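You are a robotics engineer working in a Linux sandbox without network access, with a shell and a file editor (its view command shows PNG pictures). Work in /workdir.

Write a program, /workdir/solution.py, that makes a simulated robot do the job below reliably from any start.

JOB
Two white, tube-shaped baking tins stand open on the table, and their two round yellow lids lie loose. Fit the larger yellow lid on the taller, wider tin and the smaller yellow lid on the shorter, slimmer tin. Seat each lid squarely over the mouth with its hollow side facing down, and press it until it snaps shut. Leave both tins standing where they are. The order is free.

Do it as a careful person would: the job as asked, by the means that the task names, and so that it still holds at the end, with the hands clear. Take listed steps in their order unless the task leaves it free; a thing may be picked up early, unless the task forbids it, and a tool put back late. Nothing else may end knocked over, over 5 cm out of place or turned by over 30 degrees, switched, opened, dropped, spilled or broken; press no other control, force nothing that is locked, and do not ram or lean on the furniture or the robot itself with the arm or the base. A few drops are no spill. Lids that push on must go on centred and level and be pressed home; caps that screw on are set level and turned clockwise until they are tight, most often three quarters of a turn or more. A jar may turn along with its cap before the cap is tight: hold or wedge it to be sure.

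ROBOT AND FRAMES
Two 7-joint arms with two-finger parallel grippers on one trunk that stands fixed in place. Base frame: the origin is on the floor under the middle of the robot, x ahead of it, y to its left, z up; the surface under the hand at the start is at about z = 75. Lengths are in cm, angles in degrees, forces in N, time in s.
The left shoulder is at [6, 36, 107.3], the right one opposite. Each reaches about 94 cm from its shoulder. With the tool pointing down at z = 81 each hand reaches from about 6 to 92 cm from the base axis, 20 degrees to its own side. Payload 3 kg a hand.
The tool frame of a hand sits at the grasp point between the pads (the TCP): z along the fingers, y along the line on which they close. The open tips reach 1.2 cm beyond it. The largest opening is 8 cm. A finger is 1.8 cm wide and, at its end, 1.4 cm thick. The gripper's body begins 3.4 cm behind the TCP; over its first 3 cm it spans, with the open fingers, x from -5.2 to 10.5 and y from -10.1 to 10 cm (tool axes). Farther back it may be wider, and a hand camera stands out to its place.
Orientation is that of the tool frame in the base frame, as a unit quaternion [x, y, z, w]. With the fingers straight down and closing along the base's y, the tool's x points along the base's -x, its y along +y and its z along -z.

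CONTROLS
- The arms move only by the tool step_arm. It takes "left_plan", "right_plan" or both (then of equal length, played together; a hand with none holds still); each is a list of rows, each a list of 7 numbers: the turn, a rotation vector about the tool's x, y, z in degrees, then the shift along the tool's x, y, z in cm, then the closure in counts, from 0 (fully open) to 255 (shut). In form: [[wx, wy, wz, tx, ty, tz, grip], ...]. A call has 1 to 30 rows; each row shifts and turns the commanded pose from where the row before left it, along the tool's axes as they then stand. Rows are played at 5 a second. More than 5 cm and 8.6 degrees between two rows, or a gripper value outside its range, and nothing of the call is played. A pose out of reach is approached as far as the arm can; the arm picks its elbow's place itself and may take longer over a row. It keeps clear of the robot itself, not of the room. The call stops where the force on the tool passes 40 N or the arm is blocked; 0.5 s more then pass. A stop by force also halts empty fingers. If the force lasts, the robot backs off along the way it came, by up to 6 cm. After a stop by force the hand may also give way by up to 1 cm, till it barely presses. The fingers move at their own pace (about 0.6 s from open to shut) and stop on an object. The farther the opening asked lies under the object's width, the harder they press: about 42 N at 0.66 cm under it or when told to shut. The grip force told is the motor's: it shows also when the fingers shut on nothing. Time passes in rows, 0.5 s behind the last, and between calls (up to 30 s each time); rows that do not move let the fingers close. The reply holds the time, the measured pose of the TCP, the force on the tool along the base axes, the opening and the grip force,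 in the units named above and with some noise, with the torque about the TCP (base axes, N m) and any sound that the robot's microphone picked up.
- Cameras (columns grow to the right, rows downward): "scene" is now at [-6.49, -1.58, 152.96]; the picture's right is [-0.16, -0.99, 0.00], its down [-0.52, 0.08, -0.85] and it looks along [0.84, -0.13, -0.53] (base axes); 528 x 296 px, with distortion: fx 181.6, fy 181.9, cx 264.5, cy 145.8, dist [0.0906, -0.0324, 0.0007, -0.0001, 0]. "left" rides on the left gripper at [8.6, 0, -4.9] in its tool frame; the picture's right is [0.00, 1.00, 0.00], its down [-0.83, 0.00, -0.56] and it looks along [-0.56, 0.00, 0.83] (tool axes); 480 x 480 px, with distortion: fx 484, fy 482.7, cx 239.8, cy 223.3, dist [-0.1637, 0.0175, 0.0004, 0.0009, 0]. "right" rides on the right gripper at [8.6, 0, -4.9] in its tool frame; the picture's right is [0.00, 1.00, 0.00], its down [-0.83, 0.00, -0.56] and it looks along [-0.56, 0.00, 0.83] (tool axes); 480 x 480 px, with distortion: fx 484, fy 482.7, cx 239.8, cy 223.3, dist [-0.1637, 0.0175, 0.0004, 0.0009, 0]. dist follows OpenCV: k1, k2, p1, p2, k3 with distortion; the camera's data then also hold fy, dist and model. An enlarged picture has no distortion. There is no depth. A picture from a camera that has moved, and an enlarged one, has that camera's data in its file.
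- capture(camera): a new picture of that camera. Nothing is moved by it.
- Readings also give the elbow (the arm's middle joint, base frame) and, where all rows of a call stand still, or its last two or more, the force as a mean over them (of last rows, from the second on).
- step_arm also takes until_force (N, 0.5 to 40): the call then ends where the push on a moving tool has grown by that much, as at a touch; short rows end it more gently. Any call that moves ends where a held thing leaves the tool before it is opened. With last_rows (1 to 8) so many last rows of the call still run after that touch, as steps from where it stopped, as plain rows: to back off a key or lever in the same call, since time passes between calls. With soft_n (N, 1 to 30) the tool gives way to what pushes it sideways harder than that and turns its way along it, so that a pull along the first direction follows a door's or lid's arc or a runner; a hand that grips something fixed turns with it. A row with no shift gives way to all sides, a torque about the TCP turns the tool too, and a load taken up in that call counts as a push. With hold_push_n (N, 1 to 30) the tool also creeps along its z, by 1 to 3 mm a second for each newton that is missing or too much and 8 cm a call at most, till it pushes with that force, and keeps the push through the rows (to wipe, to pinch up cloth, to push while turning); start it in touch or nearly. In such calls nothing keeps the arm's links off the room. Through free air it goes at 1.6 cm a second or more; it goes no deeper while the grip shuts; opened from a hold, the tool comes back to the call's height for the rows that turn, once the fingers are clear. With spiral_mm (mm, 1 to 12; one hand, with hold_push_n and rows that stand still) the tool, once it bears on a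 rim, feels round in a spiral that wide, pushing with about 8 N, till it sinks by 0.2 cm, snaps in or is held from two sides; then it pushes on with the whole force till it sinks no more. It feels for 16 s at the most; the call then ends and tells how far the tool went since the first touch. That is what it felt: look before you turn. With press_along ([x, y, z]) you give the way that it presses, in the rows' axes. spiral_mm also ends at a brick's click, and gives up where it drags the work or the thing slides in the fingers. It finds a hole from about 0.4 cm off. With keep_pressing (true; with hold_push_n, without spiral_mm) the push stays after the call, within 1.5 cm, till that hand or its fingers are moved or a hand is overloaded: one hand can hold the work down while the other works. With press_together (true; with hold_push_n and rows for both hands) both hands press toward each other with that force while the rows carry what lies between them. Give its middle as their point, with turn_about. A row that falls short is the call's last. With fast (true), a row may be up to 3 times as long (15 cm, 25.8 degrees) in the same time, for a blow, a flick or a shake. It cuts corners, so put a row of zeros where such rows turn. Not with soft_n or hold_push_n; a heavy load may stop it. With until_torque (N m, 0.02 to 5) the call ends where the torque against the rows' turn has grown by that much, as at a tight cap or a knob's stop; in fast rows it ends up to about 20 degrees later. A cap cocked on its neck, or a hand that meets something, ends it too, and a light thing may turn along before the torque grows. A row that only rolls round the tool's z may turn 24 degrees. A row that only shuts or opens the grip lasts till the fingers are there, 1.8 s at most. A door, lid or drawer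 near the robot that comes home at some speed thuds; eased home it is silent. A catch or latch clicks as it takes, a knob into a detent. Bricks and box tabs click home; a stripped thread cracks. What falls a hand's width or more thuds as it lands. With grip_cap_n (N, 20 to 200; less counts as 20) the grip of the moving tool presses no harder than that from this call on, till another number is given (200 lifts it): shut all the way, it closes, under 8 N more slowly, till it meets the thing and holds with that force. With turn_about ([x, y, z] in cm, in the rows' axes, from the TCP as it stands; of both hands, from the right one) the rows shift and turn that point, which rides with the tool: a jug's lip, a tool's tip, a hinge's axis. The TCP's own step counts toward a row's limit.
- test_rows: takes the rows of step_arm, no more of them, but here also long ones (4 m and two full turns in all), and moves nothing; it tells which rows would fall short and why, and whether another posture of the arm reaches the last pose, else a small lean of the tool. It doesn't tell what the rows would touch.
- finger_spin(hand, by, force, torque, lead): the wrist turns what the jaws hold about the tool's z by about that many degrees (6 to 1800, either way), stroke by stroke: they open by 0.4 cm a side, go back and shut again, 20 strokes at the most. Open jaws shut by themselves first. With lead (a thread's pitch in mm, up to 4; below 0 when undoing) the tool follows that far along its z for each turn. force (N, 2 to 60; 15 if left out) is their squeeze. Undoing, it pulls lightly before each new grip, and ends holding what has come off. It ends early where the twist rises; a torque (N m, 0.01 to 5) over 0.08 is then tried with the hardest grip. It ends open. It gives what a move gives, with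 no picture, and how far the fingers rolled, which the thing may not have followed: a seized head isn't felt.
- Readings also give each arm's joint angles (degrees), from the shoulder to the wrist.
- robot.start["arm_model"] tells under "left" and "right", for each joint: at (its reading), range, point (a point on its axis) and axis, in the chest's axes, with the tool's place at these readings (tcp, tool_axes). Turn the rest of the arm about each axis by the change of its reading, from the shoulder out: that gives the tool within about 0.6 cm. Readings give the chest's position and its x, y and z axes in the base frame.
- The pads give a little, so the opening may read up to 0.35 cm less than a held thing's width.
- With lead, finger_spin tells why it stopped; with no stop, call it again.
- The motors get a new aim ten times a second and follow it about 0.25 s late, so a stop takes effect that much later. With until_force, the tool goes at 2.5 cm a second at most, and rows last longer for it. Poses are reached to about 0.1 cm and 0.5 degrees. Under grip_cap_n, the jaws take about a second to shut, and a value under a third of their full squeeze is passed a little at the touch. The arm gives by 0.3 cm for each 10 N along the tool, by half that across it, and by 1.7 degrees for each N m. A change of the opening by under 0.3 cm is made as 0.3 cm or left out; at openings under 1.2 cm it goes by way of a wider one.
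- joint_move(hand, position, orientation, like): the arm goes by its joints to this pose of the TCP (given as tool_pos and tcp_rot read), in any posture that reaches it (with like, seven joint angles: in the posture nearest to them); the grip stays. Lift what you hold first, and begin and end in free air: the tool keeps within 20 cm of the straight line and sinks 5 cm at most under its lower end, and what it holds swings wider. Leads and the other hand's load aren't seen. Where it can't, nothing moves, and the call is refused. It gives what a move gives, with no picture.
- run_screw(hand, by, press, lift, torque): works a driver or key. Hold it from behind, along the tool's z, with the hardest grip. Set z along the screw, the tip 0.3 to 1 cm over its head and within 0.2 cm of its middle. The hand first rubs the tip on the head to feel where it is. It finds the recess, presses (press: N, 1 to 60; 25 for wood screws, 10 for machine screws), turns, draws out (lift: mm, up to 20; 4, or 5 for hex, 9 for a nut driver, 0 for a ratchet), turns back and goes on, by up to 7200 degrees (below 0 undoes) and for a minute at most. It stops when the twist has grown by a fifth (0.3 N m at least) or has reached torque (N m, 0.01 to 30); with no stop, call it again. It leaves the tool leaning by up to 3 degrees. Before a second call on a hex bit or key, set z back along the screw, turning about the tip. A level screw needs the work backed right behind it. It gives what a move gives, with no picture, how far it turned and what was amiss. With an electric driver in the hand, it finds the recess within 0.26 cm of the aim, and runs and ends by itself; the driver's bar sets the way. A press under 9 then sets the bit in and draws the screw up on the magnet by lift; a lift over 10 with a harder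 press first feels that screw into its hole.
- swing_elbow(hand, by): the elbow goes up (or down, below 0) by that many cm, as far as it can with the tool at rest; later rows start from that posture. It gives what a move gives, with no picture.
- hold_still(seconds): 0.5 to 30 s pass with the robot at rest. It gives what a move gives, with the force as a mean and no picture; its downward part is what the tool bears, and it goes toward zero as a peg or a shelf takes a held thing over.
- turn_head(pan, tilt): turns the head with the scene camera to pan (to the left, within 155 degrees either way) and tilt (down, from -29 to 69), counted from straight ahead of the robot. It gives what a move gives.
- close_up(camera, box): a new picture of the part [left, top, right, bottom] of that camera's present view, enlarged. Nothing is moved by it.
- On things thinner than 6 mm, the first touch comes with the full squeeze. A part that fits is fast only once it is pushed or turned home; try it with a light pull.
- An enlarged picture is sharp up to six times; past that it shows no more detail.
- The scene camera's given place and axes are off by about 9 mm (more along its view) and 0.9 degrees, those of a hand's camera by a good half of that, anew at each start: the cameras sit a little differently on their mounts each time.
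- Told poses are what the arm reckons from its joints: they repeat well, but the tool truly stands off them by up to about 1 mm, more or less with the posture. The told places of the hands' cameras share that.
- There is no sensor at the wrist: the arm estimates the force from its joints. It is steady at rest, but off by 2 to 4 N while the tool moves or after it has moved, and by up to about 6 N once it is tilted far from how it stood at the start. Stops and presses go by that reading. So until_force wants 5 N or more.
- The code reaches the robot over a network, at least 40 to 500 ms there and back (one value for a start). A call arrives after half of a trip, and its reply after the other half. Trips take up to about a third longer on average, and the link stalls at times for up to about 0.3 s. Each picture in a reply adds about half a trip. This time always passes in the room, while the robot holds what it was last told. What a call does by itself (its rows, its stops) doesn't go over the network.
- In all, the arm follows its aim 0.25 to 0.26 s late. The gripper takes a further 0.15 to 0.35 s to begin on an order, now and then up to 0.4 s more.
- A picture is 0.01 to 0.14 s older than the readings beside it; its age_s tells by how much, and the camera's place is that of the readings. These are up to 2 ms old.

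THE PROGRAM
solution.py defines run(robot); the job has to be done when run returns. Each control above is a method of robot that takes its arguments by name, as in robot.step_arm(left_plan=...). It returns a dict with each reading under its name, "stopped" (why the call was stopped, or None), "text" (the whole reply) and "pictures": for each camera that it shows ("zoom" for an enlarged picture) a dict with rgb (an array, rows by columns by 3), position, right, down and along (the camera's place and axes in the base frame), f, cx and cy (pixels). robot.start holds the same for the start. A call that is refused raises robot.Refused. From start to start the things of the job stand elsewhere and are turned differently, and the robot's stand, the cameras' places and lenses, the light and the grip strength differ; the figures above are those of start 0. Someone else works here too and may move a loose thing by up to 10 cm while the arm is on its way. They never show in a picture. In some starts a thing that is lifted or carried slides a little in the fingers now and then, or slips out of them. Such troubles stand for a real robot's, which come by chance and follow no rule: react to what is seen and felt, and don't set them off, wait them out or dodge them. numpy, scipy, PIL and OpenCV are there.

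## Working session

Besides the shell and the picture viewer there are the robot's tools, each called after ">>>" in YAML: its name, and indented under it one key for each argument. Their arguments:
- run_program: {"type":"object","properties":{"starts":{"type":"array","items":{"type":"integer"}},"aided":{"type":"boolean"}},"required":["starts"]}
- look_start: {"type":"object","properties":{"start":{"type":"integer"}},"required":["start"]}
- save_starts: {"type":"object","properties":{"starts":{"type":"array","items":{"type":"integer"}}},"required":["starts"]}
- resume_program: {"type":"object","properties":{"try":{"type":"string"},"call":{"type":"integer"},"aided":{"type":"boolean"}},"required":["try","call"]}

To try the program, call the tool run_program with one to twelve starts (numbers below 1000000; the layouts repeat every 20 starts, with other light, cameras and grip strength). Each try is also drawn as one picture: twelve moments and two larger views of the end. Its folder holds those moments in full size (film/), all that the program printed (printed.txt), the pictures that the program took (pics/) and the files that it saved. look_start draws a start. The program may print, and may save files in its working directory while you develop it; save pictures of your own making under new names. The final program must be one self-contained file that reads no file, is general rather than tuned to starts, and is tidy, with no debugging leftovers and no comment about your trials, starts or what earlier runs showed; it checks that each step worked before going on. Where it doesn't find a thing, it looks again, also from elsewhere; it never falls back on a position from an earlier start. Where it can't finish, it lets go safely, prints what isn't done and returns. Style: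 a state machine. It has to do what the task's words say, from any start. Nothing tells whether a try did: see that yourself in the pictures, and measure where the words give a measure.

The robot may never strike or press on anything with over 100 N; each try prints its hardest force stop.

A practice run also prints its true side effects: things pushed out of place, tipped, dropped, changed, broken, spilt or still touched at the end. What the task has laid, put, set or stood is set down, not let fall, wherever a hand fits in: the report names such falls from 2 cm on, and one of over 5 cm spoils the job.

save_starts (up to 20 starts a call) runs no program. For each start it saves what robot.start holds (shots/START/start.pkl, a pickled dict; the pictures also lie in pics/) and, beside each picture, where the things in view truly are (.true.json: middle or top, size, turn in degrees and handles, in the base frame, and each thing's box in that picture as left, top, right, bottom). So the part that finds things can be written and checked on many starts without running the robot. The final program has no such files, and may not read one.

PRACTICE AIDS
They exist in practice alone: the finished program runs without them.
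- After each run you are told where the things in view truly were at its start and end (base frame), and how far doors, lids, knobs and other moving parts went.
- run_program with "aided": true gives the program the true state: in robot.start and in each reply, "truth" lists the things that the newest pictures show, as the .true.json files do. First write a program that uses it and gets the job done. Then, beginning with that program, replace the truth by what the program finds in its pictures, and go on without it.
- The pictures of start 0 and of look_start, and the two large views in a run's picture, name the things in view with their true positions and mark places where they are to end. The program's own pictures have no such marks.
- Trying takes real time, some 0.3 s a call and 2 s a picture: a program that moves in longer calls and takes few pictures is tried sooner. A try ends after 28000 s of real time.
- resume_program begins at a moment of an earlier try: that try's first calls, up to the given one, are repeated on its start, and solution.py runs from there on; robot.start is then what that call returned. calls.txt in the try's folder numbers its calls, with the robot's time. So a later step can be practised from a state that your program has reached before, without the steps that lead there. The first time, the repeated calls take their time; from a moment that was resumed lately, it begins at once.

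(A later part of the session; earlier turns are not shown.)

>>> run_program:
  starts: [600,601,602,603,604,605,606,607,608,609]

```text
start 600: the program ran to its end; ended at 208 s after 130 calls; force stops 0; side effects: none; picture: runs/077_start600/film.png
truly, at the start (base frame, cm): cocoa tin middle [78.7, -5.6, 81.3], turned 48.0 degrees; empty baking powder tin middle [68.4, -22.2, 80.0], turned -119.0 degrees; lid middle [65.0, 16.0, 75.9], turned -90.0 degrees; lid middle [63.0, -12.0, 75.9], turned -90.0 degrees; lid middle [87.0, 27.0, 85.3], turned -80.0 degrees; choc spread jar middle [87.0, 27.0, 80.5], turned -80.0 degrees
truly, at the end (base frame, cm): cocoa tin middle [79.1, -5.6, 81.3], turned 48.0 degrees; empty baking powder tin middle [68.4, -22.2, 80.0], turned -118.0 degrees; lid middle [68.4, -22.2, 84.5], turned -155.0 degrees
The large lid is pressed home.
The small lid is pressed home.

start 601: the program ran to its end; ended at 152 s after 104 calls; force stops 0; side effects: none; picture: runs/077_start601/film.png
truly, at the start (base frame, cm): cocoa tin middle [57.8, 6.9, 81.3], turned 173.0 degrees; empty baking powder tin middle [54.6, -26.5, 80.0], turned 155.0 degrees; lid middle [60.0, 21.0, 75.9], turned -90.0 degrees; lid middle [82.0, 32.0, 85.3], turned -80.0 degrees; teaspoon middle [80.0, 20.0, 75.7], turned -15.0 degrees; choc spread jar middle [82.0, 32.0, 80.5], turned -80.0 degrees; lid middle [58.0, -7.0, 75.9], turned -90.0 degrees; mug middle [98.9, 6.3, 79.8], turned -20.0 degrees
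truly, at the end (base frame, cm): cocoa tin middle [57.9, 6.7, 81.3], turned 175.0 degrees; empty baking powder tin middle [54.7, -26.5, 80.0], turned 154.0 degrees; lid middle [54.7, -26.5, 84.5], turned -117.0 degrees
The large lid is pressed home.
The small lid is pressed home.

start 602: the program ran to its end; ended at 184 s after 136 calls; force stops 0; side effects: none; picture: runs/077_start602/film.png
truly, at the start (base frame, cm): cocoa tin middle [64.1, 14.0, 81.3], turned 89.0 degrees; empty baking powder tin middle [64.3, -24.7, 80.0], turned 15.0 degrees; lid middle [70.0, 26.0, 75.9], turned -90.0 degrees; lid middle [92.0, 37.0, 85.3], turned -80.0 degrees; choc spread jar middle [92.0, 37.0, 80.5], turned -80.0 degrees; lid middle [68.0, -2.0, 75.9], turned -90.0 degrees; teaspoon middle [90.0, 25.0, 75.7], turned -15.0 degrees
truly, at the end (base frame, cm): cocoa tin middle [64.1, 13.9, 81.3], turned 90.0 degrees; empty baking powder tin middle [64.3, -24.7, 80.0], turned 15.0 degrees; lid middle [64.3, -24.7, 84.5], turned -107.0 degrees
truly, parts that move: kitchen scale tare button slides from 0 (shut) to 2 (open) mm: -0 at the start, -0 to -0 on the way, -0 at the end
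CARRY: stopped in row 5 (left hand): the held thing left the tool; the commanded pose is now the measured one
The large lid is pressed home.
The small lid is pressed home.

start 603: the program ran to its end; ended at 457 s after 280 calls; force stops 0; side effects: none; picture: runs/077_start603/film.png
truly, at the start (base frame, cm): cocoa tin middle [80.3, -5.7, 81.3], turned -34.0 degrees; empty baking powder tin middle [72.9, -43.1, 80.0], turned 49.0 degrees
truly, at the end (base frame, cm): cocoa tin middle [80.3, -5.7, 81.3], turned -34.0 degrees; empty baking powder tin middle [72.9, -43.1, 80.0], turned 49.0 degrees; lid middle [72.9, -43.1, 84.5], turned -126.0 degrees
truly, parts that move: kitchen scale tare button slides from 0 (shut) to 2 (open) mm: -0 at the start, -0 to -0 on the way, -0 at the end; dial turns from 0 (shut) to 355 (open) degrees: 0 at the start, 0 to 0 on the way, 0 at the end
CARRY: stopped in row 5 (right hand): the held thing left the tool; the commanded pose is now the measured one
CARRY: stopped in row 6 (right hand): the held thing left the tool; the commanded pose is now the measured one
CARRY: stopped in row 9 (right hand): the held thing left the tool; the commanded pose is now the measured one
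CARRY: stopped in row 6 (right hand): the held thing left the tool; the commanded pose is now the measured one
CARRY: stopped in row 16 (right hand): the held thing left the tool; the commanded pose is now the measured one
Giving up on the large lid.
The large lid is NOT fitted.
The small lid is pressed home.

start 604: the program ran to its end; ended at 164 s after 104 calls; force stops 0; side effects: none; picture: runs/077_start604/film.png
truly, at the start (base frame, cm): cocoa tin middle [66.8, 7.4, 81.3], turned 175.0 degrees; empty baking powder tin middle [48.5, -32.8, 80.0], turned -32.0 degrees; lid middle [45.0, 31.0, 75.9], turned -90.0 degrees; lid middle [43.0, 3.0, 75.9], turned -90.0 degrees; checked tea towel middle [77.9, -15.7, 75.2], its own corners [[72.0, -34.5, 75.1], [71.9, -34.4, 75.3], [97.4, -18.5, 75.3], [97.5, -18.6, 75.1]], 51% lying open; lid middle [67.0, 42.0, 85.3], turned -80.0 degrees; teaspoon middle [65.0, 30.0, 75.7], turned -15.0 degrees; wooden spoon middle [78.0, -42.5, 75.8], turned 2.0 degrees; choc spread jar middle [67.0, 42.0, 80.5], turned -80.0 degrees; steel mixing bowl middle [87.6, -8.5, 80.2], turned -90.0 degrees; mug middle [83.9, 16.3, 79.8], turned -20.0 degrees; tablespoon middle [91.0, -35.6, 75.4], turned -174.0 degrees
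truly, at the end (base frame, cm): cocoa tin middle [66.8, 7.4, 81.3], turned 175.0 degrees; empty baking powder tin middle [48.5, -32.8, 80.0], turned -32.0 degrees; lid middle [48.5, -32.8, 84.5], turned -132.0 degrees; lid middle [67.0, 42.0, 85.3], turned -80.0 degrees; choc spread jar middle [67.0, 42.0, 80.5], turned -80.0 degrees; dial middle [65.0, 79.5, 79.8], turned to 0.0 degrees (shut 0.0, open 355.0)
truly, parts that move: dial turns from 0 (shut) to 355 (open) degrees: 0 at the start, 0 to 0 on the way, 0 at the end; kitchen scale tare button slides from 0 (shut) to 2 (open) mm: -0 at the start, -0 to -0 on the way, -0 at the end
The large lid is pressed home.
The small lid is pressed home.

start 605: the program ran to its end; ended at 150 s after 112 calls; force stops 0; side effects: none; picture: runs/077_start605/film.png
truly, at the start (base frame, cm): cocoa tin middle [88.0, 11.2, 81.3], turned -149.0 degrees; empty baking powder tin middle [63.4, -22.9, 80.0], turned 39.0 degrees; lid middle [65.0, 26.0, 75.9], turned -90.0 degrees; lid middle [63.0, -2.0, 75.9], turned -90.0 degrees; lid middle [87.0, 37.0, 85.3], turned -80.0 degrees
truly, at the end (base frame, cm): cocoa tin middle [88.3, 11.2, 81.3], turned -150.0 degrees; empty baking powder tin middle [63.4, -22.9, 80.0], turned 39.0 degrees; lid middle [63.4, -22.9, 84.5], turned -108.0 degrees
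The large lid is pressed home.
The small lid is pressed home.

start 606: the program ran to its end; ended at 371 s after 231 calls; force stops 0; side effects: none; picture: runs/077_start606/film.png
truly, at the start (base frame, cm): cocoa tin middle [86.7, 5.7, 81.3], turned 149.0 degrees; empty baking powder tin middle [66.6, -21.2, 80.0], turned 109.0 degrees; lid middle [65.0, 21.0, 75.9], turned -90.0 degrees; lid middle [63.0, -7.0, 75.9], turned -90.0 degrees; lid middle [87.0, 32.0, 85.3], turned -80.0 degrees
truly, at the end (base frame, cm): cocoa tin middle [86.8, 5.5, 81.3], turned 151.0 degrees; empty baking powder tin middle [66.7, -21.3, 80.0], turned 110.0 degrees; lid middle [66.7, -21.3, 84.5], turned 70.0 degrees
truly, parts that move: kitchen scale tare button slides from 0 (shut) to 2 (open) mm: -0 at the start, -0 to -0 on the way, -0 at the end
CARRY: stopped in row 9 (left hand): the held thing left the tool; the commanded pose is now the measured one
CARRY: stopped in row 9 (right hand): the held thing left the tool; the commanded pose is now the measured one
CARRY: stopped in row 5 (right hand): the held thing left the tool; the commanded pose is now the measured one
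The large lid is pressed home.
The small lid is pressed home.

start 607: the program ran to its end; ended at 165 s after 106 calls; force stops 0; side effects: none; picture: runs/077_start607/film.png
truly, at the start (base frame, cm): cocoa tin middle [66.5, -0.5, 81.3], turned 99.0 degrees; empty baking powder tin middle [65.1, -35.7, 80.0], turned 103.0 degrees; lid middle [65.0, 16.0, 75.9], turned -90.0 degrees; lid middle [63.0, -12.0, 75.9], turned -90.0 degrees; lid middle [87.0, 27.0, 85.3], turned -80.0 degrees
truly, at the end (base frame, cm): cocoa tin middle [66.5, -0.6, 81.3], turned 100.0 degrees; empty baking powder tin middle [65.1, -35.7, 80.0], turned 104.0 degrees; lid middle [65.1, -35.7, 84.5], turned -133.0 degrees
The large lid is pressed home.
The small lid is pressed home.

start 608: the program ran to its end; ended at 286 s after 166 calls; force stops 0; side effects: none; picture: runs/077_start608/film.png
truly, at the start (base frame, cm): cocoa tin middle [63.9, -2.2, 81.3], turned 164.0 degrees; empty baking powder tin middle [61.9, -28.3, 80.0], turned -59.0 degrees; lid middle [65.0, 16.0, 75.9], turned -90.0 degrees; lid middle [87.0, 27.0, 85.3], turned -80.0 degrees; lid middle [63.0, -12.0, 75.9], turned -90.0 degrees; choc spread jar middle [87.0, 27.0, 80.5], turned -80.0 degrees; teaspoon middle [85.0, 15.0, 75.7], turned -15.0 degrees
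truly, at the end (base frame, cm): cocoa tin middle [64.0, -2.3, 81.3], turned 165.0 degrees; empty baking powder tin middle [61.9, -28.3, 80.0], turned -60.0 degrees; lid middle [61.9, -28.3, 84.5], turned -155.0 degrees
truly, parts that move: kitchen scale tare button slides from 0 (shut) to 2 (open) mm: -0 at the start, -0 to -0 on the way, -0 at the end
CARRY: stopped in row 5 (left hand): the held thing left the tool; the commanded pose is now the measured one
CARRY: stopped in row 4 (left hand): the held thing left the tool; the commanded pose is now the measured one
The large lid is pressed home.
The small lid is pressed home.

start 609: the program ran to its end; ended at 1255 s after 559 calls; force stops 0; side effects: teaspoon was pushed out of place; picture: runs/077_start609/film.png
truly, at the start (base frame, cm): cocoa tin middle [82.9, 1.6, 81.3], turned -25.0 degrees; empty baking powder tin middle [56.5, -30.5, 80.0], turned -104.0 degrees; lid middle [65.0, 21.0, 75.9], turned -90.0 degrees; lid middle [87.0, 32.0, 85.3], turned -80.0 degrees; choc spread jar middle [87.0, 32.0, 80.5], turned -80.0 degrees; teaspoon middle [85.0, 20.0, 75.7], turned -15.0 degrees; lid middle [63.0, -7.0, 75.9], turned -90.0 degrees
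truly, at the end (base frame, cm): cocoa tin middle [82.9, 1.6, 81.3], turned -25.0 degrees; empty baking powder tin middle [56.5, -30.5, 80.0], turned -105.0 degrees; lid middle [56.5, -30.5, 84.5], turned -175.0 degrees
truly, parts that move: kitchen scale tare button slides from 0 (shut) to 2 (open) mm: -0 at the start, -0 to -0 on the way, -0 at the end
CARRY: stopped in row 15 (left hand): the held thing left the tool; the commanded pose is now the measured one
STAND_UP: stopped in row 14 (left hand): the held thing left the tool; the commanded pose is now the measured one
PINCH: the hand met something on its way down
Giving up on the large lid.
CARRY: stopped in row 11 (right hand): the held thing left the tool; the commanded pose is now the measured one
CARRY: stopped in row 5 (right hand): the held thing left the tool; the commanded pose is now the measured one
The large lid is NOT fitted.
The small lid is pressed home.
```

View /workdir/runs/077_start603/film.png

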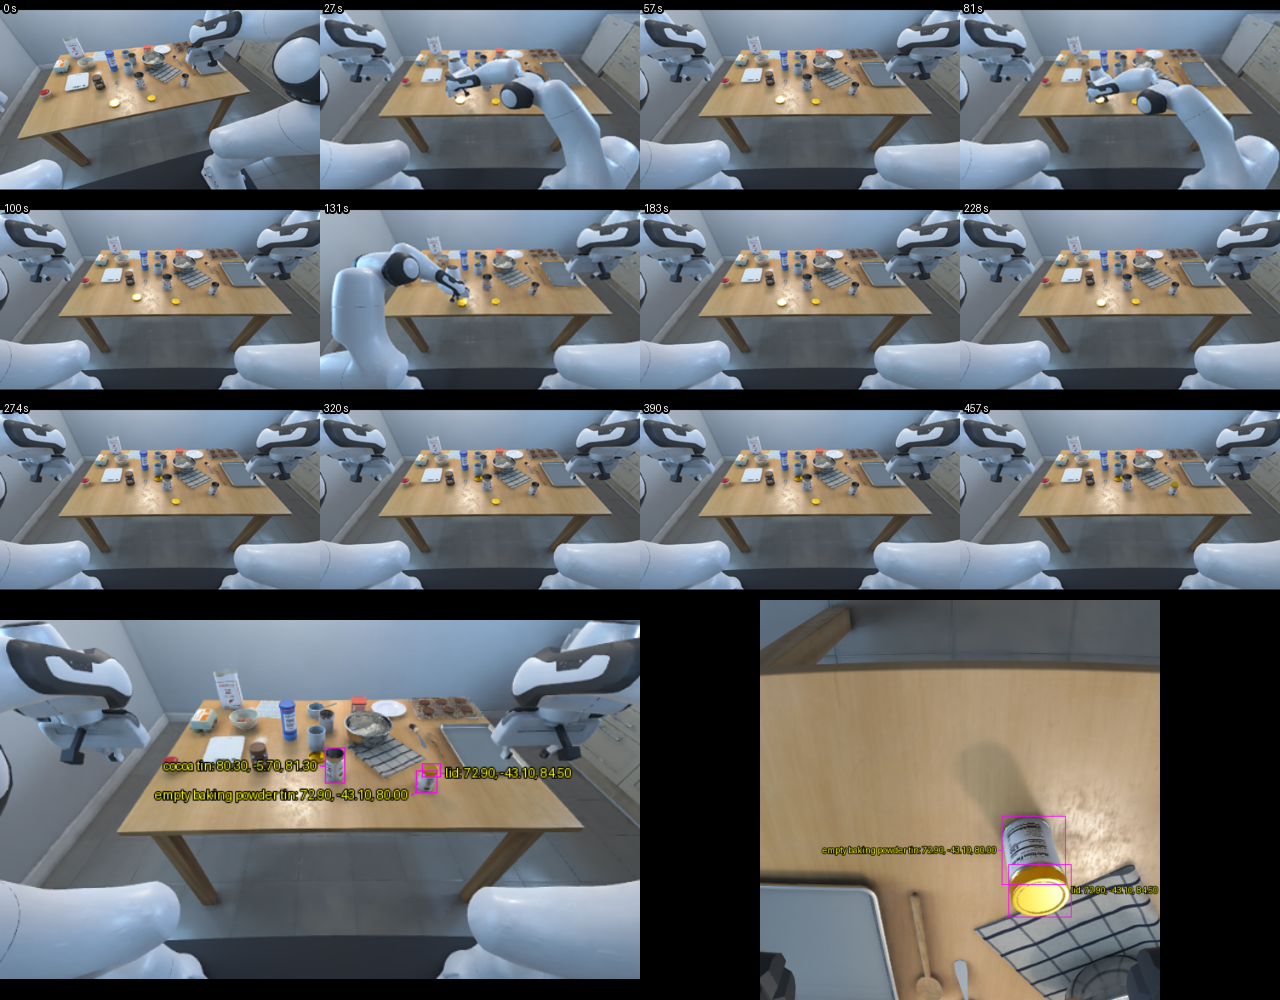

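View /workdir/runs/077_start609/film.png

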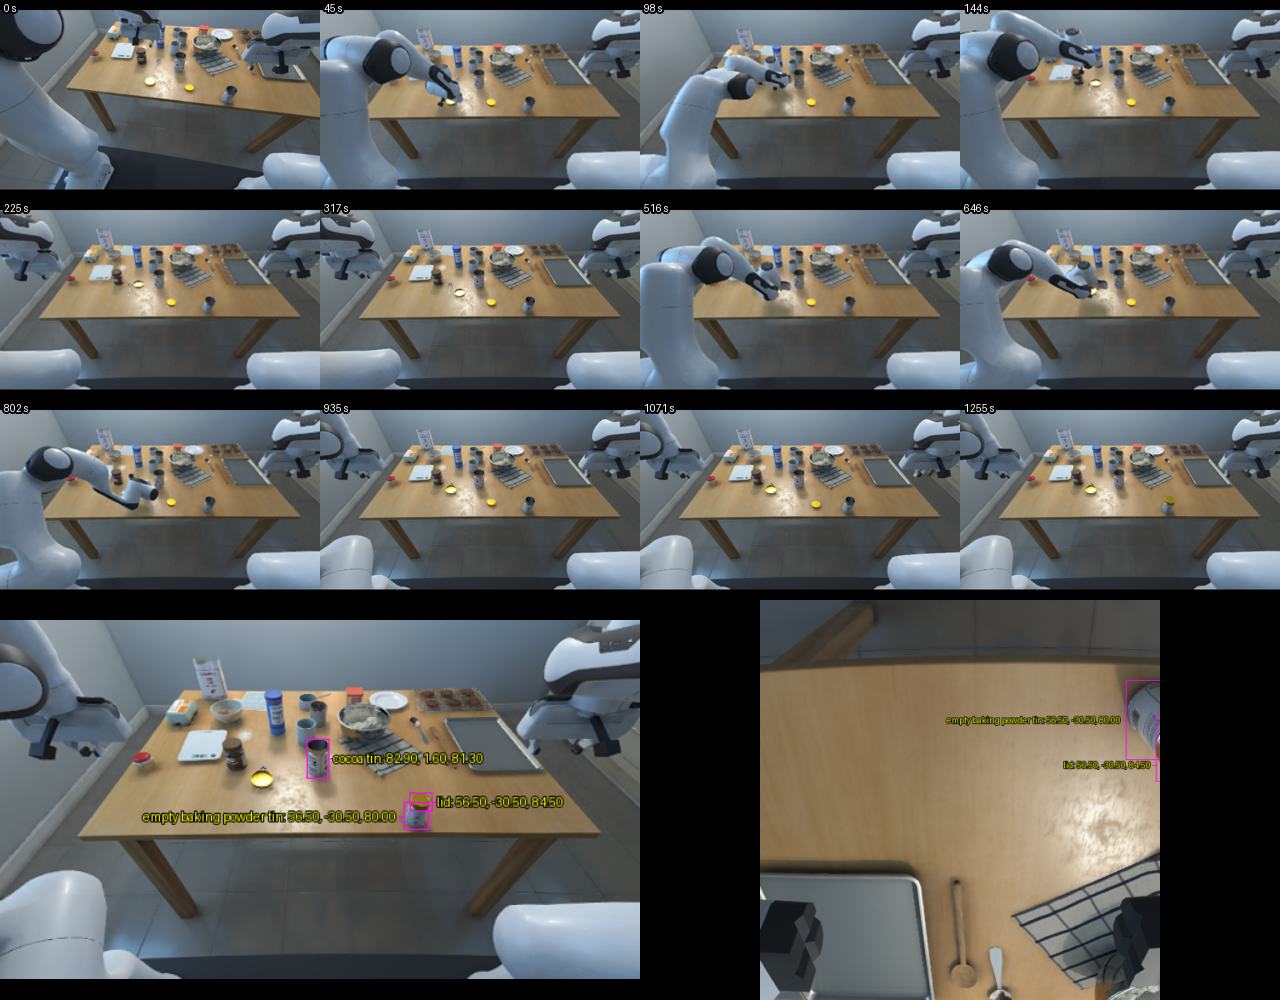

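```bash
cd /workdir && cat src/d_job.py
```

```text
# ---------------------------------------------------------------- the job

WORKSPACE = np.array([66.0, 0.0, TABLE]), (36.0, 62.0)      # its middle, and how far it extends in x and y
HOVER = 3.0             # a held lid waits this high over the rim
HOOK_TILT = 7.0         # the near side of a lid goes on first, lower by this angle
HOOK_GAP = 0.15         # it passes the rim this far outside
HOOK_DEPTH = 0.35
FACET = 22.5            # the crown of a lid has flats this far apart
LEVEL = 6.0             # a lid that leans less than this counts as lying level
RAMP_TILT = 32          # tilted this far, the fingertips get under the edge of a lid on its tin
STANDING = 91.5         # a lid that is set on its edge at this lean neither falls nor rocks over onto its heavy top
LOW_TILT = 22           # with the fingers on the table, more tilt would put the camera down


class State(Enum):
    CHOOSE = auto()
    SURVEY = auto()
    SEARCH = auto()
    PLAN = auto()
    MEASURE_TIN = auto()
    MEASURE_LID = auto()
    GRASP = auto()
    CARRY = auto()
    SEAT = auto()
    RELEASE = auto()
    INSPECT = auto()
    NUDGE = auto()
    FLATTEN = auto()
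    PRESS = auto()
    DRAG = auto()
    PINCH = auto()
    STAND_UP = auto()
    TOPPLE = auto()
    PUT_DOWN = auto()
    RECOVER = auto()
    GIVE_UP = auto()
    FINISH = auto()
    DONE = auto()


# How often a state may come up for one lid; 60 for all the others.
VISITS = {State.SURVEY: 40, State.SEARCH: 2, State.MEASURE_TIN: 10, State.GRASP: 36, State.NUDGE: 12, State.PRESS: 12,
          State.DRAG: 10, State.PINCH: 10, State.TOPPLE: 10, State.PUT_DOWN: 12, State.RELEASE: 24}


class Job:
    """Each state is a method that does one step, checks it and gives the next state."""

    def __init__(self, robot):
        self.robot = robot
        self.arms = [Arm(robot, "left"), Arm(robot, "right")]
        self.waiting = [LARGE, SMALL]   # the large tin first: the small lid could fall into it
        self.closed = []
        self.tins = {}                  # the middle of each mouth, as last seen
        self.measured = {}              # for a tin, the arm whose camera has measured it
        self.kind = self.lid = None
        self.other_lids = []
        self.ground = None
        self.held = None                # the lid's middle and axis in the tool frame
        self.origin = None              # the pose in which it was picked up
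        self.misses = 0                 # grasps in a row that haven't held
        self.visits = Counter()
        self.ruled_out = []             # places where a closer look found nothing

    def run(self):
        state = State.CHOOSE
        while state is not State.DONE:
            self.visits[state] += 1
            if self.visits[state] > VISITS.get(state, 60):
                state = State.GIVE_UP
            try:
                state = getattr(self, state.name.lower())()
            except (Interrupted, self.robot.Refused) as trouble:
                print(f"{state.name}: {trouble}")
                self.arm.aim_here()
                state = {State.GIVE_UP: State.CHOOSE, State.FINISH: State.DONE}.get(state, State.RECOVER)
        for kind in (LARGE, SMALL):
            print(f"The {kind.name} lid", "is pressed home." if kind in self.closed else "is NOT fitted.")

    # ------------------------------------------------------------ helpers

    @property
    def tin(self):
        return self.tins[self.kind]

    @property
    def lid_top(self):
        return self.lid[:3] + LID_HEIGHT / 2 * UP

    def lid_is_on_tin(self):
        return self.lid[2] > self.kind.rim - 3

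    def holding(self):
        return self.held is not None and self.arm.squeeze > 4 and self.arm.width > 0.15

    def note_hold(self, lid):
        """Remember how a lid in this pose lies in the hand."""
        self.held = self.arm.rotation.T @ (lid[:3] - self.arm.place), self.arm.rotation.T @ axis_of(lid)

    def posts(self, own_tin=True, lids=True):
        """What the hand has to keep clear of; a tin that only the head has seen gets more room."""
        tins = [Post(centre, kind.lid + (0 if kind in self.measured else 2.0), kind.rim + 0.5)
                for kind, centre in self.tins.items() if own_tin or kind is not self.kind]
        return tins + self.other_lids if lids else tins

    def easiest(self, options, opening, **which_posts):
        """Of some options, each an effort and poses, the easiest poses that the arm can take without touching."""
        arm, posts, fit = self.arm, self.posts(**which_posts), []
        for effort, poses in options:
            if all(map(arm.reaches, poses)) and not arm.has_bumped(poses[0]):
                hull = arm.hull(poses, opening)
                if clearance(hull, posts) > 0.5:
                    fit.append((effort + 3000 * self.ground.clutter(hull), poses))
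        fit.sort(key=lambda option: option[0])
        return next((poses for _, poses in fit[:60] if arm.can_follow(poses)), None)

    def approaches(self, poses_for, target, tilts, turns=None):
        """Options for each yaw and tilt: a hand that is straight and faces the target has it easiest."""
        return [(abs(turn) + 4 * tilt, poses_for(self.arm.bearing(target) + turn, tilt))
                for turn, tilt in product(turns or self.arm.turns(10), tilts)]

    def take_arm(self, arm):
        """Work on with this arm, the other one aside."""
        if arm is not self.arm:
            self.arm.park()
            self.arm = arm

    def nearest_arm(self, place):
        return min(self.arms, key=lambda arm: apart(place, arm.shoulder))

    def stand_to_see(self, target, distance, turn=0.0, angle=31.0, least_tilt=0):
        """Point the hand's camera at a target, turned off its bearing; tell whether there was reach and room."""
        arm = self.arm

        def has_room(pose):
            hull = arm.hull([pose], 8.0)
            return clearance(hull, self.posts()) > 1 and self.ground.clutter(hull) == 0

        yaw = arm.bearing(target) + turn
        poses = [viewing(target, yaw, tilt, distance, angle) for tilt in range(least_tilt, 46, 3)]
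        pose = next((pose for pose in poses if arm.reaches(pose) and has_room(pose)), None)
        if pose is None or abs(turn) > 60 and not arm.can_follow([pose]):
            return False
        arm.closure = OPEN
        arm.travel(pose)
        return True

    def allowed(self, what, place):
        middle, span = WORKSPACE
        return ((np.abs(place[:2] - middle[:2]) < span).all()
                and not any(what == other and apart(place, spot) < 3 for other, spot in self.ruled_out))

    def note_tins(self, view, centre, span):
        """Take the places of open tins from a view; one that is already measured shows how far its camera is off."""
        for kind in (LARGE, SMALL):
            others = [place for other, place in self.tins.items() if other is not kind]
            known = self.tins.get(kind)
            found = [(score, place) for score, place in find_tins(view, kind, centre, span)
                     if score > 0.55 and self.allowed("tin", place) and all(apart(place, o) > 5.5 for o in others)
                     and (known is None or apart(place, known) < 15)]
            if found and kind not in self.closed:
                place = max(found, key=lambda candidate: candidate[0])[1]
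                if kind in self.measured and apart(place, known) < 5:
                    view.position = view.position + known - place
                else:
                    self.tins[kind] = place
                    self.measured.pop(kind, None)

    def note_lids(self, view, slack):
        """Take the lids' poses from a view; tell whether it shows the present one."""
        lids = [lid for lid in find_lids(view, self.tins, slack) if self.allowed("lid", lid.pose)]
        self.lid = next((lid.pose for lid in lids if lid.kind is self.kind), None)
        self.other_lids = [Post(lid.pose[:3], lid.kind.lid, TABLE + LID_HEIGHT)
                           for lid in lids if lid.kind in self.waiting][:1] or self.other_lids
        return self.lid is not None

    def head_view(self):
        """An enlarged picture of the workspace from the head."""
        self.robot.turn_head(pan=0, tilt=45)
        view = View(self.robot.capture(camera="scene")["pictures"]["scene"])
        middle, (_, half_width) = WORKSPACE
        size = np.array(view.rgb.shape[1::-1]) - 1.0
        half = size / size[0] * min(half_width * view.scale(middle) * 1.1, size[0] / 2)
        centre = np.clip(view.project(middle), half, size - half)
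        box = np.r_[centre - half, centre + half].tolist()
        return View(self.robot.close_up(camera="scene", box=box)["pictures"]["zoom"])

    # ------------------------------------------------------------ finding

    def choose(self):
        if not self.waiting:
            return State.FINISH
        self.kind = self.waiting.pop(0)
        self.other_lids, self.ruled_out, self.misses = [], [], 0
        self.visits.clear()
        for arm in self.arms:
            arm.snapped = False
        return State.SURVEY

    def survey(self):
        """Find tins and lids roughly with the head's camera, and map the bare table."""
        for arm in self.arms:
            self.take_arm(arm)
        self.arm.park()
        view = self.head_view()
        self.note_tins(view, *WORKSPACE)
        seen = self.note_lids(view, 2.5)
        own_lid = [Post(self.lid[:3], self.kind.lid, self.lid_top[2])] if seen else []
        self.ground = Ground(view, self.posts() + own_lid)
        return State.PLAN if seen and self.kind in self.tins else State.SEARCH

    def search(self):
        """Look over the table from above with the hands' cameras for what the head doesn't see."""
        middle, _ = WORKSPACE
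        spots = [middle + [x, y, 0] for y in (50, 25, 0, -25, -50) for x in (-18, 0, 18)]
        if self.kind in self.tins:
            spots = sorted([at_height(self.tin, TABLE), *spots], key=lambda spot: apart(spot, self.tin))
        for spot in spots:
            self.take_arm(self.nearest_arm(spot))
            if self.stand_to_see(spot, 44, angle=25):
                view = self.arm.look()
                self.note_tins(view, spot, (20, 25))
                if (self.lid is not None or self.note_lids(view, 2.0)) and self.kind in self.tins:
                    del self.visits[State.SEARCH]
                    return State.PLAN
        self.ruled_out.clear()
        return State.SURVEY

    def plan(self):
        """Choose the arm: the tin must be in its reach, and a lid is best taken from straight above."""
        def stretch(arm):
            to_lid, to_tin = apart(self.lid, arm.shoulder), apart(self.tin, arm.shoulder)
            return max(to_lid + 7, to_tin) + 5 * max(to_tin - 84, 0) - 3 * (self.measured.get(self.kind) is arm)

        if self.lid_is_on_tin():
            self.take_arm(self.measured.get(self.kind) or self.nearest_arm(self.lid))
            return State.INSPECT
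        self.take_arm(min(self.arms, key=stretch))
        return State.MEASURE_LID if self.measured.get(self.kind) is self.arm else State.MEASURE_TIN

    def measure_tin(self):
        """Find the tin with the hand's camera and measure it; what fails that twice is no such tin."""
        kind, arm, mount = self.kind, self.arm, self.arm.mount
        for _ in range(2):
            mouth = self.recognise_tin()
            if mouth is None:
                break
            centre = self.triangulate(mouth)
            if centre is not None:
                self.tins[kind], self.measured[kind] = centre, arm
                return State.PLAN
            arm.mount = mount
        self.ruled_out.append(("tin", self.tins.pop(kind)))
        self.measured.pop(kind, None)
        return State.SURVEY

    def recognise_tin(self):
        """The tin's mouth, seen from one side or another near where it is expected, or None."""
        for turn in (0, 40, -40):
            if self.stand_to_see(self.tin, 30, turn, least_tilt=9):
                mouth = fit_mouth(self.arm.look(), self.kind, self.tin, 12.0, (0.95, 1.0, 1.05))
                if mouth is not None and label_score(mouth.view, self.kind, mouth.centre, 1.3) > 0.4:
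                    return mouth
        return None

    def triangulate(self, first):
        """The mouth's middle from more views, or None. They also tell how the camera sits on the hand."""
        kind, arm, mouths = self.kind, self.arm, [first]
        arm.mount, centre, misfit = calibrate(mouths, kind)
        for turn, distance, angle in ((50, 21, 31), (-50, 21, 31), (0, 17, 38)):
            if misfit < 0.09 and self.stand_to_see(centre, distance, turn, angle):
                mouth = fit_mouth(arm.look_closely(centre, kind.radius + 1.5), kind, centre, 1.5, (0.96, 1.0, 1.04))
                if mouth is not None:
                    mouths.append(mouth)
                    arm.mount, centre, misfit = calibrate(mouths, kind)
        return centre if misfit < 0.09 and len(mouths) > 2 else None

    def measure_lid(self):
        """See the lid from above and decide how to take it."""
        arm, expected = self.arm, self.lid
        target = at_height(expected, TABLE + LID_HEIGHT / 2)

        def hindrance(turn):
            pose = viewing(target, arm.bearing(target) + turn, 0, 29)
            sights = np.linspace(circle(target, self.kind.lid, 12), pose.place + pose.rotation @ CAMERA, 16)
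            return abs(turn) + 40 * sum(clearance(sight, self.posts()) < 0 for sight in sights.swapaxes(0, 1))

        stands = (turn for turn in sorted(arm.turns(50), key=hindrance) if self.stand_to_see(target, 29, turn))
        views = (arm.look() for _ in islice(stands, 3))
        if not any(self.note_lids(view, 1.2) for view in views):
            if self.lid is not None:
                return State.DRAG
            self.ruled_out.append(("lid", expected))
            return State.SURVEY
        standing = lean_of(self.lid) > 75
        if standing and axis_of(self.lid) @ axis_of(expected) < 0:
            self.lid[3:] *= -1      # its outline doesn't tell the top from the hollow side
        if apart(self.lid, expected) > 4 or self.lid_is_on_tin():
            return State.PLAN
        return State.TOPPLE if standing else State.GRASP

    # ------------------------------------------------------------ taking the lid to the tin

    def crown_pose(self, yaw, back):
        """The pose in which the fingertips pass just under the lid's top, this far behind its middle."""
        return Pose(self.lid_top + (TIP - 0.15) * UP - back * heading(yaw), yaw, 0)

    def grasp_poses(self, yaw, tilt):
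        """The pose in which the lid is held, and others that the hand needs room for."""
        if self.kind is LARGE:
            return [self.crown_pose(yaw + turn, back) for turn, back in ((0, 1.15), (-FACET / 3, 2.7), (FACET / 3, 0))]
        depth = bringing(lowest_tip(tilt), self.lid_top - (LID_HEIGHT - 0.25) * UP, yaw, tilt).place[2]
< truncated lines 315-446 >
...self.kind, self.tin, 1.5, clear=clear)
        if mouth is None:
            del self.measured[self.kind]
            return State.PUT_DOWN
        self.tins[self.kind] = mouth.centre
        return State.SEAT if apart(self.seating(*way, HOOK_GAP, HOVER).place, hover.place) < 1.0 else State.CARRY

    def seat(self):
        """Hook the lid's near side over the rim, draw it up to the neck, level it and let it down."""
        arm = self.arm
        way = self.hook_way()
        if way is None:
            return State.PUT_DOWN
        yaw, lean = way
        arm.move(self.seating(yaw, lean, HOOK_GAP, 0.6), step=1.0)
        leans = [angle for angle in np.arange(lean, -1, -1.0) if arm.reaches(self.seating(yaw, angle, -0.3, -1.3))]
        path = [self.seating(yaw, lean, HOOK_GAP, -HOOK_DEPTH),
                *(self.seating(yaw, angle, -0.15, -HOOK_DEPTH) for angle in leans)]
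        if leans[-1] < 3:
            path.append(self.seating(yaw, leans[-1], -0.1, -1.0))
        arm.move(*(pose.shifted(-arm.error) for pose in path), step=0.2, turn=1.5, until_force=6)
        return State.RELEASE

    def release(self):
        """Let go and see that the lid stays behind; one that sticks in the open jaws is levered off."""
        arm = self.arm
        resting = arm.aim
        arm.grip(OPEN if arm.width > 3 else AJAR)
        arm.move(resting.shifted(3 * UP), step=1.5)
        lid = self.see_held_lid(arm.look())
        if lid is not None and np.linalg.norm(lid[:3] - arm.place - arm.rotation @ self.held[0]) < 1:
            arm.move(resting.shifted(-0.5 * UP), step=0.3, until_force=8)
            heel, tilt = lowest_tip(1), min(resting.tilt + 15, LOW_TILT if resting.place[2] < SMALL.rim else 45)
            arm.move(bringing(heel, arm.place + arm.rotation @ heel - 0.2 * UP, resting.yaw, tilt), turn=2.0)
            return State.RELEASE
        self.held = None
        if resting.place[2] < SMALL.rim - 3:
            return State.SURVEY
        self.lid = np.r_[self.tin, 0, 0]
        return State.INSPECT

    # ------------------------------------------------------------ closing the tin

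    def see_lid_on_tin(self):
        """The lid's pose, or None; where glare spoils one view, others are tried."""
        expected, lids = at_height(self.lid, self.kind.rim), []
        for turn in (0, 30, -30):
            if all(lid.support < 0.7 for lid in lids) and self.stand_to_see(expected, 24, turn, least_tilt=6):
                view = self.arm.look_closely(expected, self.kind.lid + 3.5)
                lids += [lid for lid in find_lids(view, self.tins, 2.0) if lid.kind is self.kind]
        return max(lids, key=lambda lid: lid.support).pose if lids else None

    def inspect(self):
        """See how the lid sits on its tin."""
        self.lid = self.see_lid_on_tin()
        if self.lid is None or not self.lid_is_on_tin():
            return State.SURVEY
        if any(apart(self.lid, tin) < kind.radius for kind, tin in self.tins.items() if kind is not self.kind):
            return State.GIVE_UP
        if apart(self.lid, self.tin) > self.kind.radius:
            self.tins[self.kind] = at_height(self.lid, self.kind.rim)
        if self.overlap() < 0.9:
            return self.remedy()
        self.tins[self.kind] = at_height(self.lid, self.kind.rim)
        if not self.arm.snapped:
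            return State.PRESS
        self.closed.append(self.kind)
        return State.CHOOSE

    def overlap(self):
        """How far the highest point of the lid's edge has come down over the rim."""
        return self.kind.rim - self.lid[2] + LID_HEIGHT / 2 - self.kind.skirt * np.sin(np.radians(lean_of(self.lid)))

    def remedy(self):
        """What to try on a lid that sits askew: what suits its pose best, unless that has been tried often."""
        if lean_of(self.lid) > 2 * LEVEL:
            remedies = [State.NUDGE]
        elif self.overlap() < 0.1:
            remedies = [State.NUDGE, State.FLATTEN, State.PRESS]
        else:
            remedies = [State.PRESS, State.FLATTEN, State.NUDGE]
        return min(remedies, key=lambda remedy: self.visits[remedy] + 1.5 * remedies.index(remedy))

    def nudge(self):
        """A lid that hangs on one side: lift that side and push it in with the fingertips, till the other drops."""
        arm, kind, lid = self.arm, self.kind, self.lid
        more, rise = ((0.0, 1.0), (0.15, 1.4), (0.0, 0.0), (0.25, 0.5))[(self.visits[State.NUDGE] - 1) % 4]
        axis = axis_of(lid)
        low = heading(yaw_of(axis if lean_of(lid) > LEVEL else lid[:3] - self.tin))
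        outward = low - (low @ axis) * axis
        outward /= np.linalg.norm(outward)
        shoulder, bead = (lid[:3] + kind.lid * outward + height * axis for height in (0.6, -0.9))
        neck = min(self.tin @ low, bead @ low - kind.lid + 0.1)
        self.tins[kind] = at_height(lid[:3] + (neck - lid[:3] @ low) * low, kind.rim)

        def from_below(yaw, tilt):
            under = at_height(self.tin + (kind.radius - 0.25) * low, bead[2] - 0.6)
            places = (at_height(shoulder + 0.9 * low, under[2]), under, at_height(under, kind.rim - 0.55 + more))
            return [bringing(lowest_tip(-1), place, yaw, tilt) for place in places]

        def from_the_side(yaw, tilt):
            half = 0.9 if abs(heading(yaw) @ low) > 0.7 else 1.4
            start = shoulder + (half + 0.6) * low + (TIP - 1.3) * UP
            end = at_height(self.tin + (kind.lid + half - 0.25 - more) * low, start[2] + rise)
            return [Pose(place, yaw, tilt) for place in (start, start - 0.7 * low, end)]

        facing = (yaw_of(-low) - arm.bearing(self.tin) + 180) % 360 - 180
        square = (facing + 45) % 90 - 45
        sideways = self.approaches(from_the_side, self.tin, range(0, 42, 2), (square, square - 90, square + 90))
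        lifting = [(-1, from_below(arm.bearing(self.tin) + facing, RAMP_TILT))] if rise else []
        poses = self.easiest(lifting + sideways, 0.0, own_tin=False)
        if poses is not None:
            start, contact, end = poses
            arm.closure = SHUT
            arm.travel(start.at(kind.rim + 5))
            if not arm.move(start, step=0.5, until_force=8):
                arm.move(contact, end, step=0.15, until_force=8)
            arm.move(arm.aim.shifted(1.2 * low), step=0.4)
        return State.INSPECT

    def push_down(self, spot, way, force):
        """Push a spot of the lid along a way with shut fingers, up to a force."""
        arm = self.arm

        def poses_for(yaw, tilt):
            return [bringing(lowest_tip(tilt), place, yaw, tilt) for place in (spot + 0.5 * UP, spot + way)]

        options = self.approaches(poses_for, spot, range(0, 42, 2), range(-90, 91, 15))
        poses = self.easiest(options, 0.0, own_tin=False)
        if poses is not None:
            above, below = poses
            arm.closure = SHUT
            arm.travel(above.shifted(3 * UP))
            arm.descend(above)
            arm.move(below, step=0.135, until_force=force)
            arm.move(above, step=1.0)
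        return State.INSPECT

    def flatten(self):
        """A lid that is caught on the rim at a slight lean: push its high side down and outward over the rim."""
        lean, uphill = lean_of(self.lid), -heading(yaw_of(axis_of(self.lid)))
        spot = self.lid_top + 0.75 * self.kind.skirt * min(lean / LEVEL, 1) * (uphill + np.radians(lean) * UP)
        return self.push_down(spot, at_height(spot + 0.3 * uphill, self.kind.rim + 0.45) - spot, 30)

    def press(self):
        """Press on the middle of the lid till it snaps."""
        return self.push_down(self.lid_top, -3.5 * UP, 30 if self.visits[State.PRESS] == 1 else 34)

    # ------------------------------------------------------------ a lid that lies badly

    def spots(self, offsets, room):
        """Places for the lid, each with an effort: best near it, in the arm's reach, with room, off other things."""
        def effort(spot):
            crowding = sum(max(post.radius + 11 - apart(spot, post.centre), 0) ** 2 / 2 for post in self.posts())
            stretch = max(apart(spot, self.arm.shoulder) - 72, 0)
            return apart(spot, self.lid) + 5 * (crowding + stretch + 2 * max(room - self.ground.room(spot), 0))

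        spots = at_height(self.lid, TABLE) + offsets
        return sorted(zip(map(effort, spots), spots), key=lambda pair: pair[0])

    def drag(self):
        """Bring the lid to a better spot: push it from behind or, with no room there, draw it by its top."""
        kind, lid, self.misses = self.kind, at_height(self.lid, TABLE), 0
        if self.lid[2] > TABLE + kind.lid + 1.5:
            return State.GIVE_UP

        def slides_to(spot):
            path = np.linspace(lid, spot, 12)
            return (self.ground.room(spot) >= min(kind.lid - 1, self.ground.room(lid))
                    and all(clearance(path, [post]) > min(kind.lid, clearance(path[:1], [post]) - 0.05)
                            for post in self.posts(lids=False)))

        def poses_for(yaw, tilt, spot, ahead):
            pose = bringing(lowest_tip(tilt), lid + ahead * heading(yaw_of(spot - lid)) + 0.7 * UP, yaw, tilt)
            return [pose.shifted(share * (spot - lid)) for share in (0, 0.5, 1)]

        spots = [(effort, spot) for effort, spot in self.spots(circle(0, 8, 18), kind.lid + 5) if slides_to(spot)]
        touches = {-kind.lid - 2.2: 0} | {share * kind.lid: 450 + 300 * share for share in (-0.5, 0.2, 0.6, 0.9)}
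        for arm in sorted(self.arms, key=lambda arm: apart(lid, arm.shoulder)):
            self.take_arm(arm)
            options = [(effort + touches[ahead] + abs(turn) / 2 + tilt,
                        poses_for(arm.bearing(lid) + turn, tilt, spot, ahead))
                       for (effort, spot), ahead, turn, tilt in product(spots, touches, arm.turns(20), (0, LOW_TILT))]
            poses = self.easiest(options, 0.0, lids=False)
            if poses is not None:
                arm.closure = SHUT
                arm.travel(poses[0].at(TRAVEL))
                arm.descend(poses[0].shifted((2 * (self.lid[2] - TABLE) + 1.2) * UP))
                arm.move(poses[0], step=0.3, until_force=6)
                pressing = arm.aim.shifted(-0.3 * UP)
                arm.move(pressing, pressing.shifted(poses[-1].place - poses[0].place), step=0.6, until_force=20)
                arm.move(arm.aim.shifted(3 * UP), step=1.0)
                break
        return State.SURVEY

    def pinch(self):
        """The lid lies hollow side up: take it by its wall, with the hand tilted as far as the table allows."""
        arm, kind = self.arm, self.kind

        def poses_for(yaw, tilt, side):
            wall = at_height(self.lid, TABLE + 0.55) + (kind.lid - 0.15) * heading(yaw + side)
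            return [bringing([0, 0, 0.7], wall, yaw, tilt).at(bringing(lowest_tip(tilt), wall, yaw, tilt).place[2])]

        poses = self.easiest([option for side in (90, -90) for option in
                              self.approaches(partial(poses_for, side=side), self.lid, [LOW_TILT])], 2.2)
        if poses is None:
            return State.DRAG
        arm.closure = AJAR
        arm.travel(poses[0].at(TRAVEL))
        arm.descend(poses[0].shifted(3 * UP))
        arm.descend(poses[0].shifted(-arm.error), step=0.5)
        arm.grip(SHUT)
        arm.grip(SHUT)
        self.note_hold(np.r_[at_height(self.lid, TABLE + LID_HEIGHT / 2), 180, 0])
        self.origin = arm.aim
        return State.STAND_UP if self.holding() else State.RECOVER

    def stand_up(self):
        """Turn the pinched lid upright, as seen in the fingers, and stand it on its edge, hollow toward the hand."""
        arm, kind = self.arm, self.kind

        def poses_for(spot, yaw):
            centre, axis = self.held
            tilt = np.degrees(np.arctan2(axis[0], axis[2])) + STANDING - 180
            pose = bringing(centre, at_height(spot, TABLE + kind.lid), yaw, tilt)
            turned = pose.at(TRAVEL)._replace(tilt=0)
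            return [turned, pose.at(TRAVEL), pose.shifted(3 * UP), pose, pose.shifted(3.5 * heading(yaw))]

        arm.move(arm.aim.at(TRAVEL), step=3.0)
        spots = self.spots([[x, y, 0] for x, y in product(range(-24, 25, 3), repeat=2)], kind.lid + 10)
        poses = self.easiest([(4 * effort, poses_for(spot, arm.bearing(spot) + arm.sign * turn))
                              for effort, spot in spots[:60] for turn in (-125, -100, 100)], 3.6)
        if poses is None:
            return State.GIVE_UP
        arm.move(*poses[:2], step=3.0)
        arm.descend(poses[2])
        lid = self.see_held_lid(arm.look())
        if lid is None or not self.holding():
            return State.RECOVER
        self.note_hold(lid)
        above, standing, clear = poses_for(lid, arm.aim.yaw)[2:]
        arm.move(above)
        arm.move(standing.shifted(-0.5 * UP), step=0.2, until_force=6)
        arm.grip(140)
        arm.grip(140)
        self.held = None
        arm.move(clear.at(arm.aim.place[2]), step=0.7)
        self.lid = pose_from(at_height(lid, TABLE + kind.lid), -heading(standing.yaw))
        return State.MEASURE_LID

    def topple(self):
        """Push over a lid that stands on its edge, so that the side that was taken for its top comes up."""
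        arm, way = self.arm, -heading(yaw_of(axis_of(self.lid)))
        top = at_height(self.lid, TABLE + 2 * self.kind.lid - 0.3)

        def poses_for(yaw, tilt):
            return [Pose(top + far * way, yaw, tilt) for far in (-3.5, 1.5)]

        poses = self.easiest(self.approaches(poses_for, top, (0, 10, 20, 30, 40)), 0.0)
        if poses is None:
            return State.DRAG
        arm.closure = SHUT
        arm.travel(poses[0].at(TRAVEL))
        arm.descend(poses[0])
        arm.move(poses[1], step=0.7, until_force=8)
        return State.SURVEY

    # ------------------------------------------------------------ backing out

    def put_down(self):
        """Set the lid down where it came from."""
        self.arm.travel(self.origin.at(TRAVEL))
        self.arm.move(self.origin.shifted(0.1 * UP), step=0.5, until_force=6)
        return State.RELEASE

    def recover(self):
        """After a stop or a slip: put down a lid that is still held, else draw back and look again."""
        arm = self.arm
        arm.grip(arm.closure)
        if self.holding():
            return State.PUT_DOWN
        self.held = None
        arm.grip(OPEN if arm.width > 3 else AJAR)
        arm.move(arm.aim.shifted(3 * UP), step=1.5)
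        return State.SURVEY

    def give_up(self):
        print(f"Giving up on the {self.kind.name} lid.")
        if self.holding():
            self.put_down()
            self.release()
        return State.CHOOSE

    def finish(self):
        for arm in self.arms:
            arm.closure = OPEN
            self.take_arm(arm)
        self.arm.park()
        return State.DONE


def run(robot):
    Job(robot).run()
```

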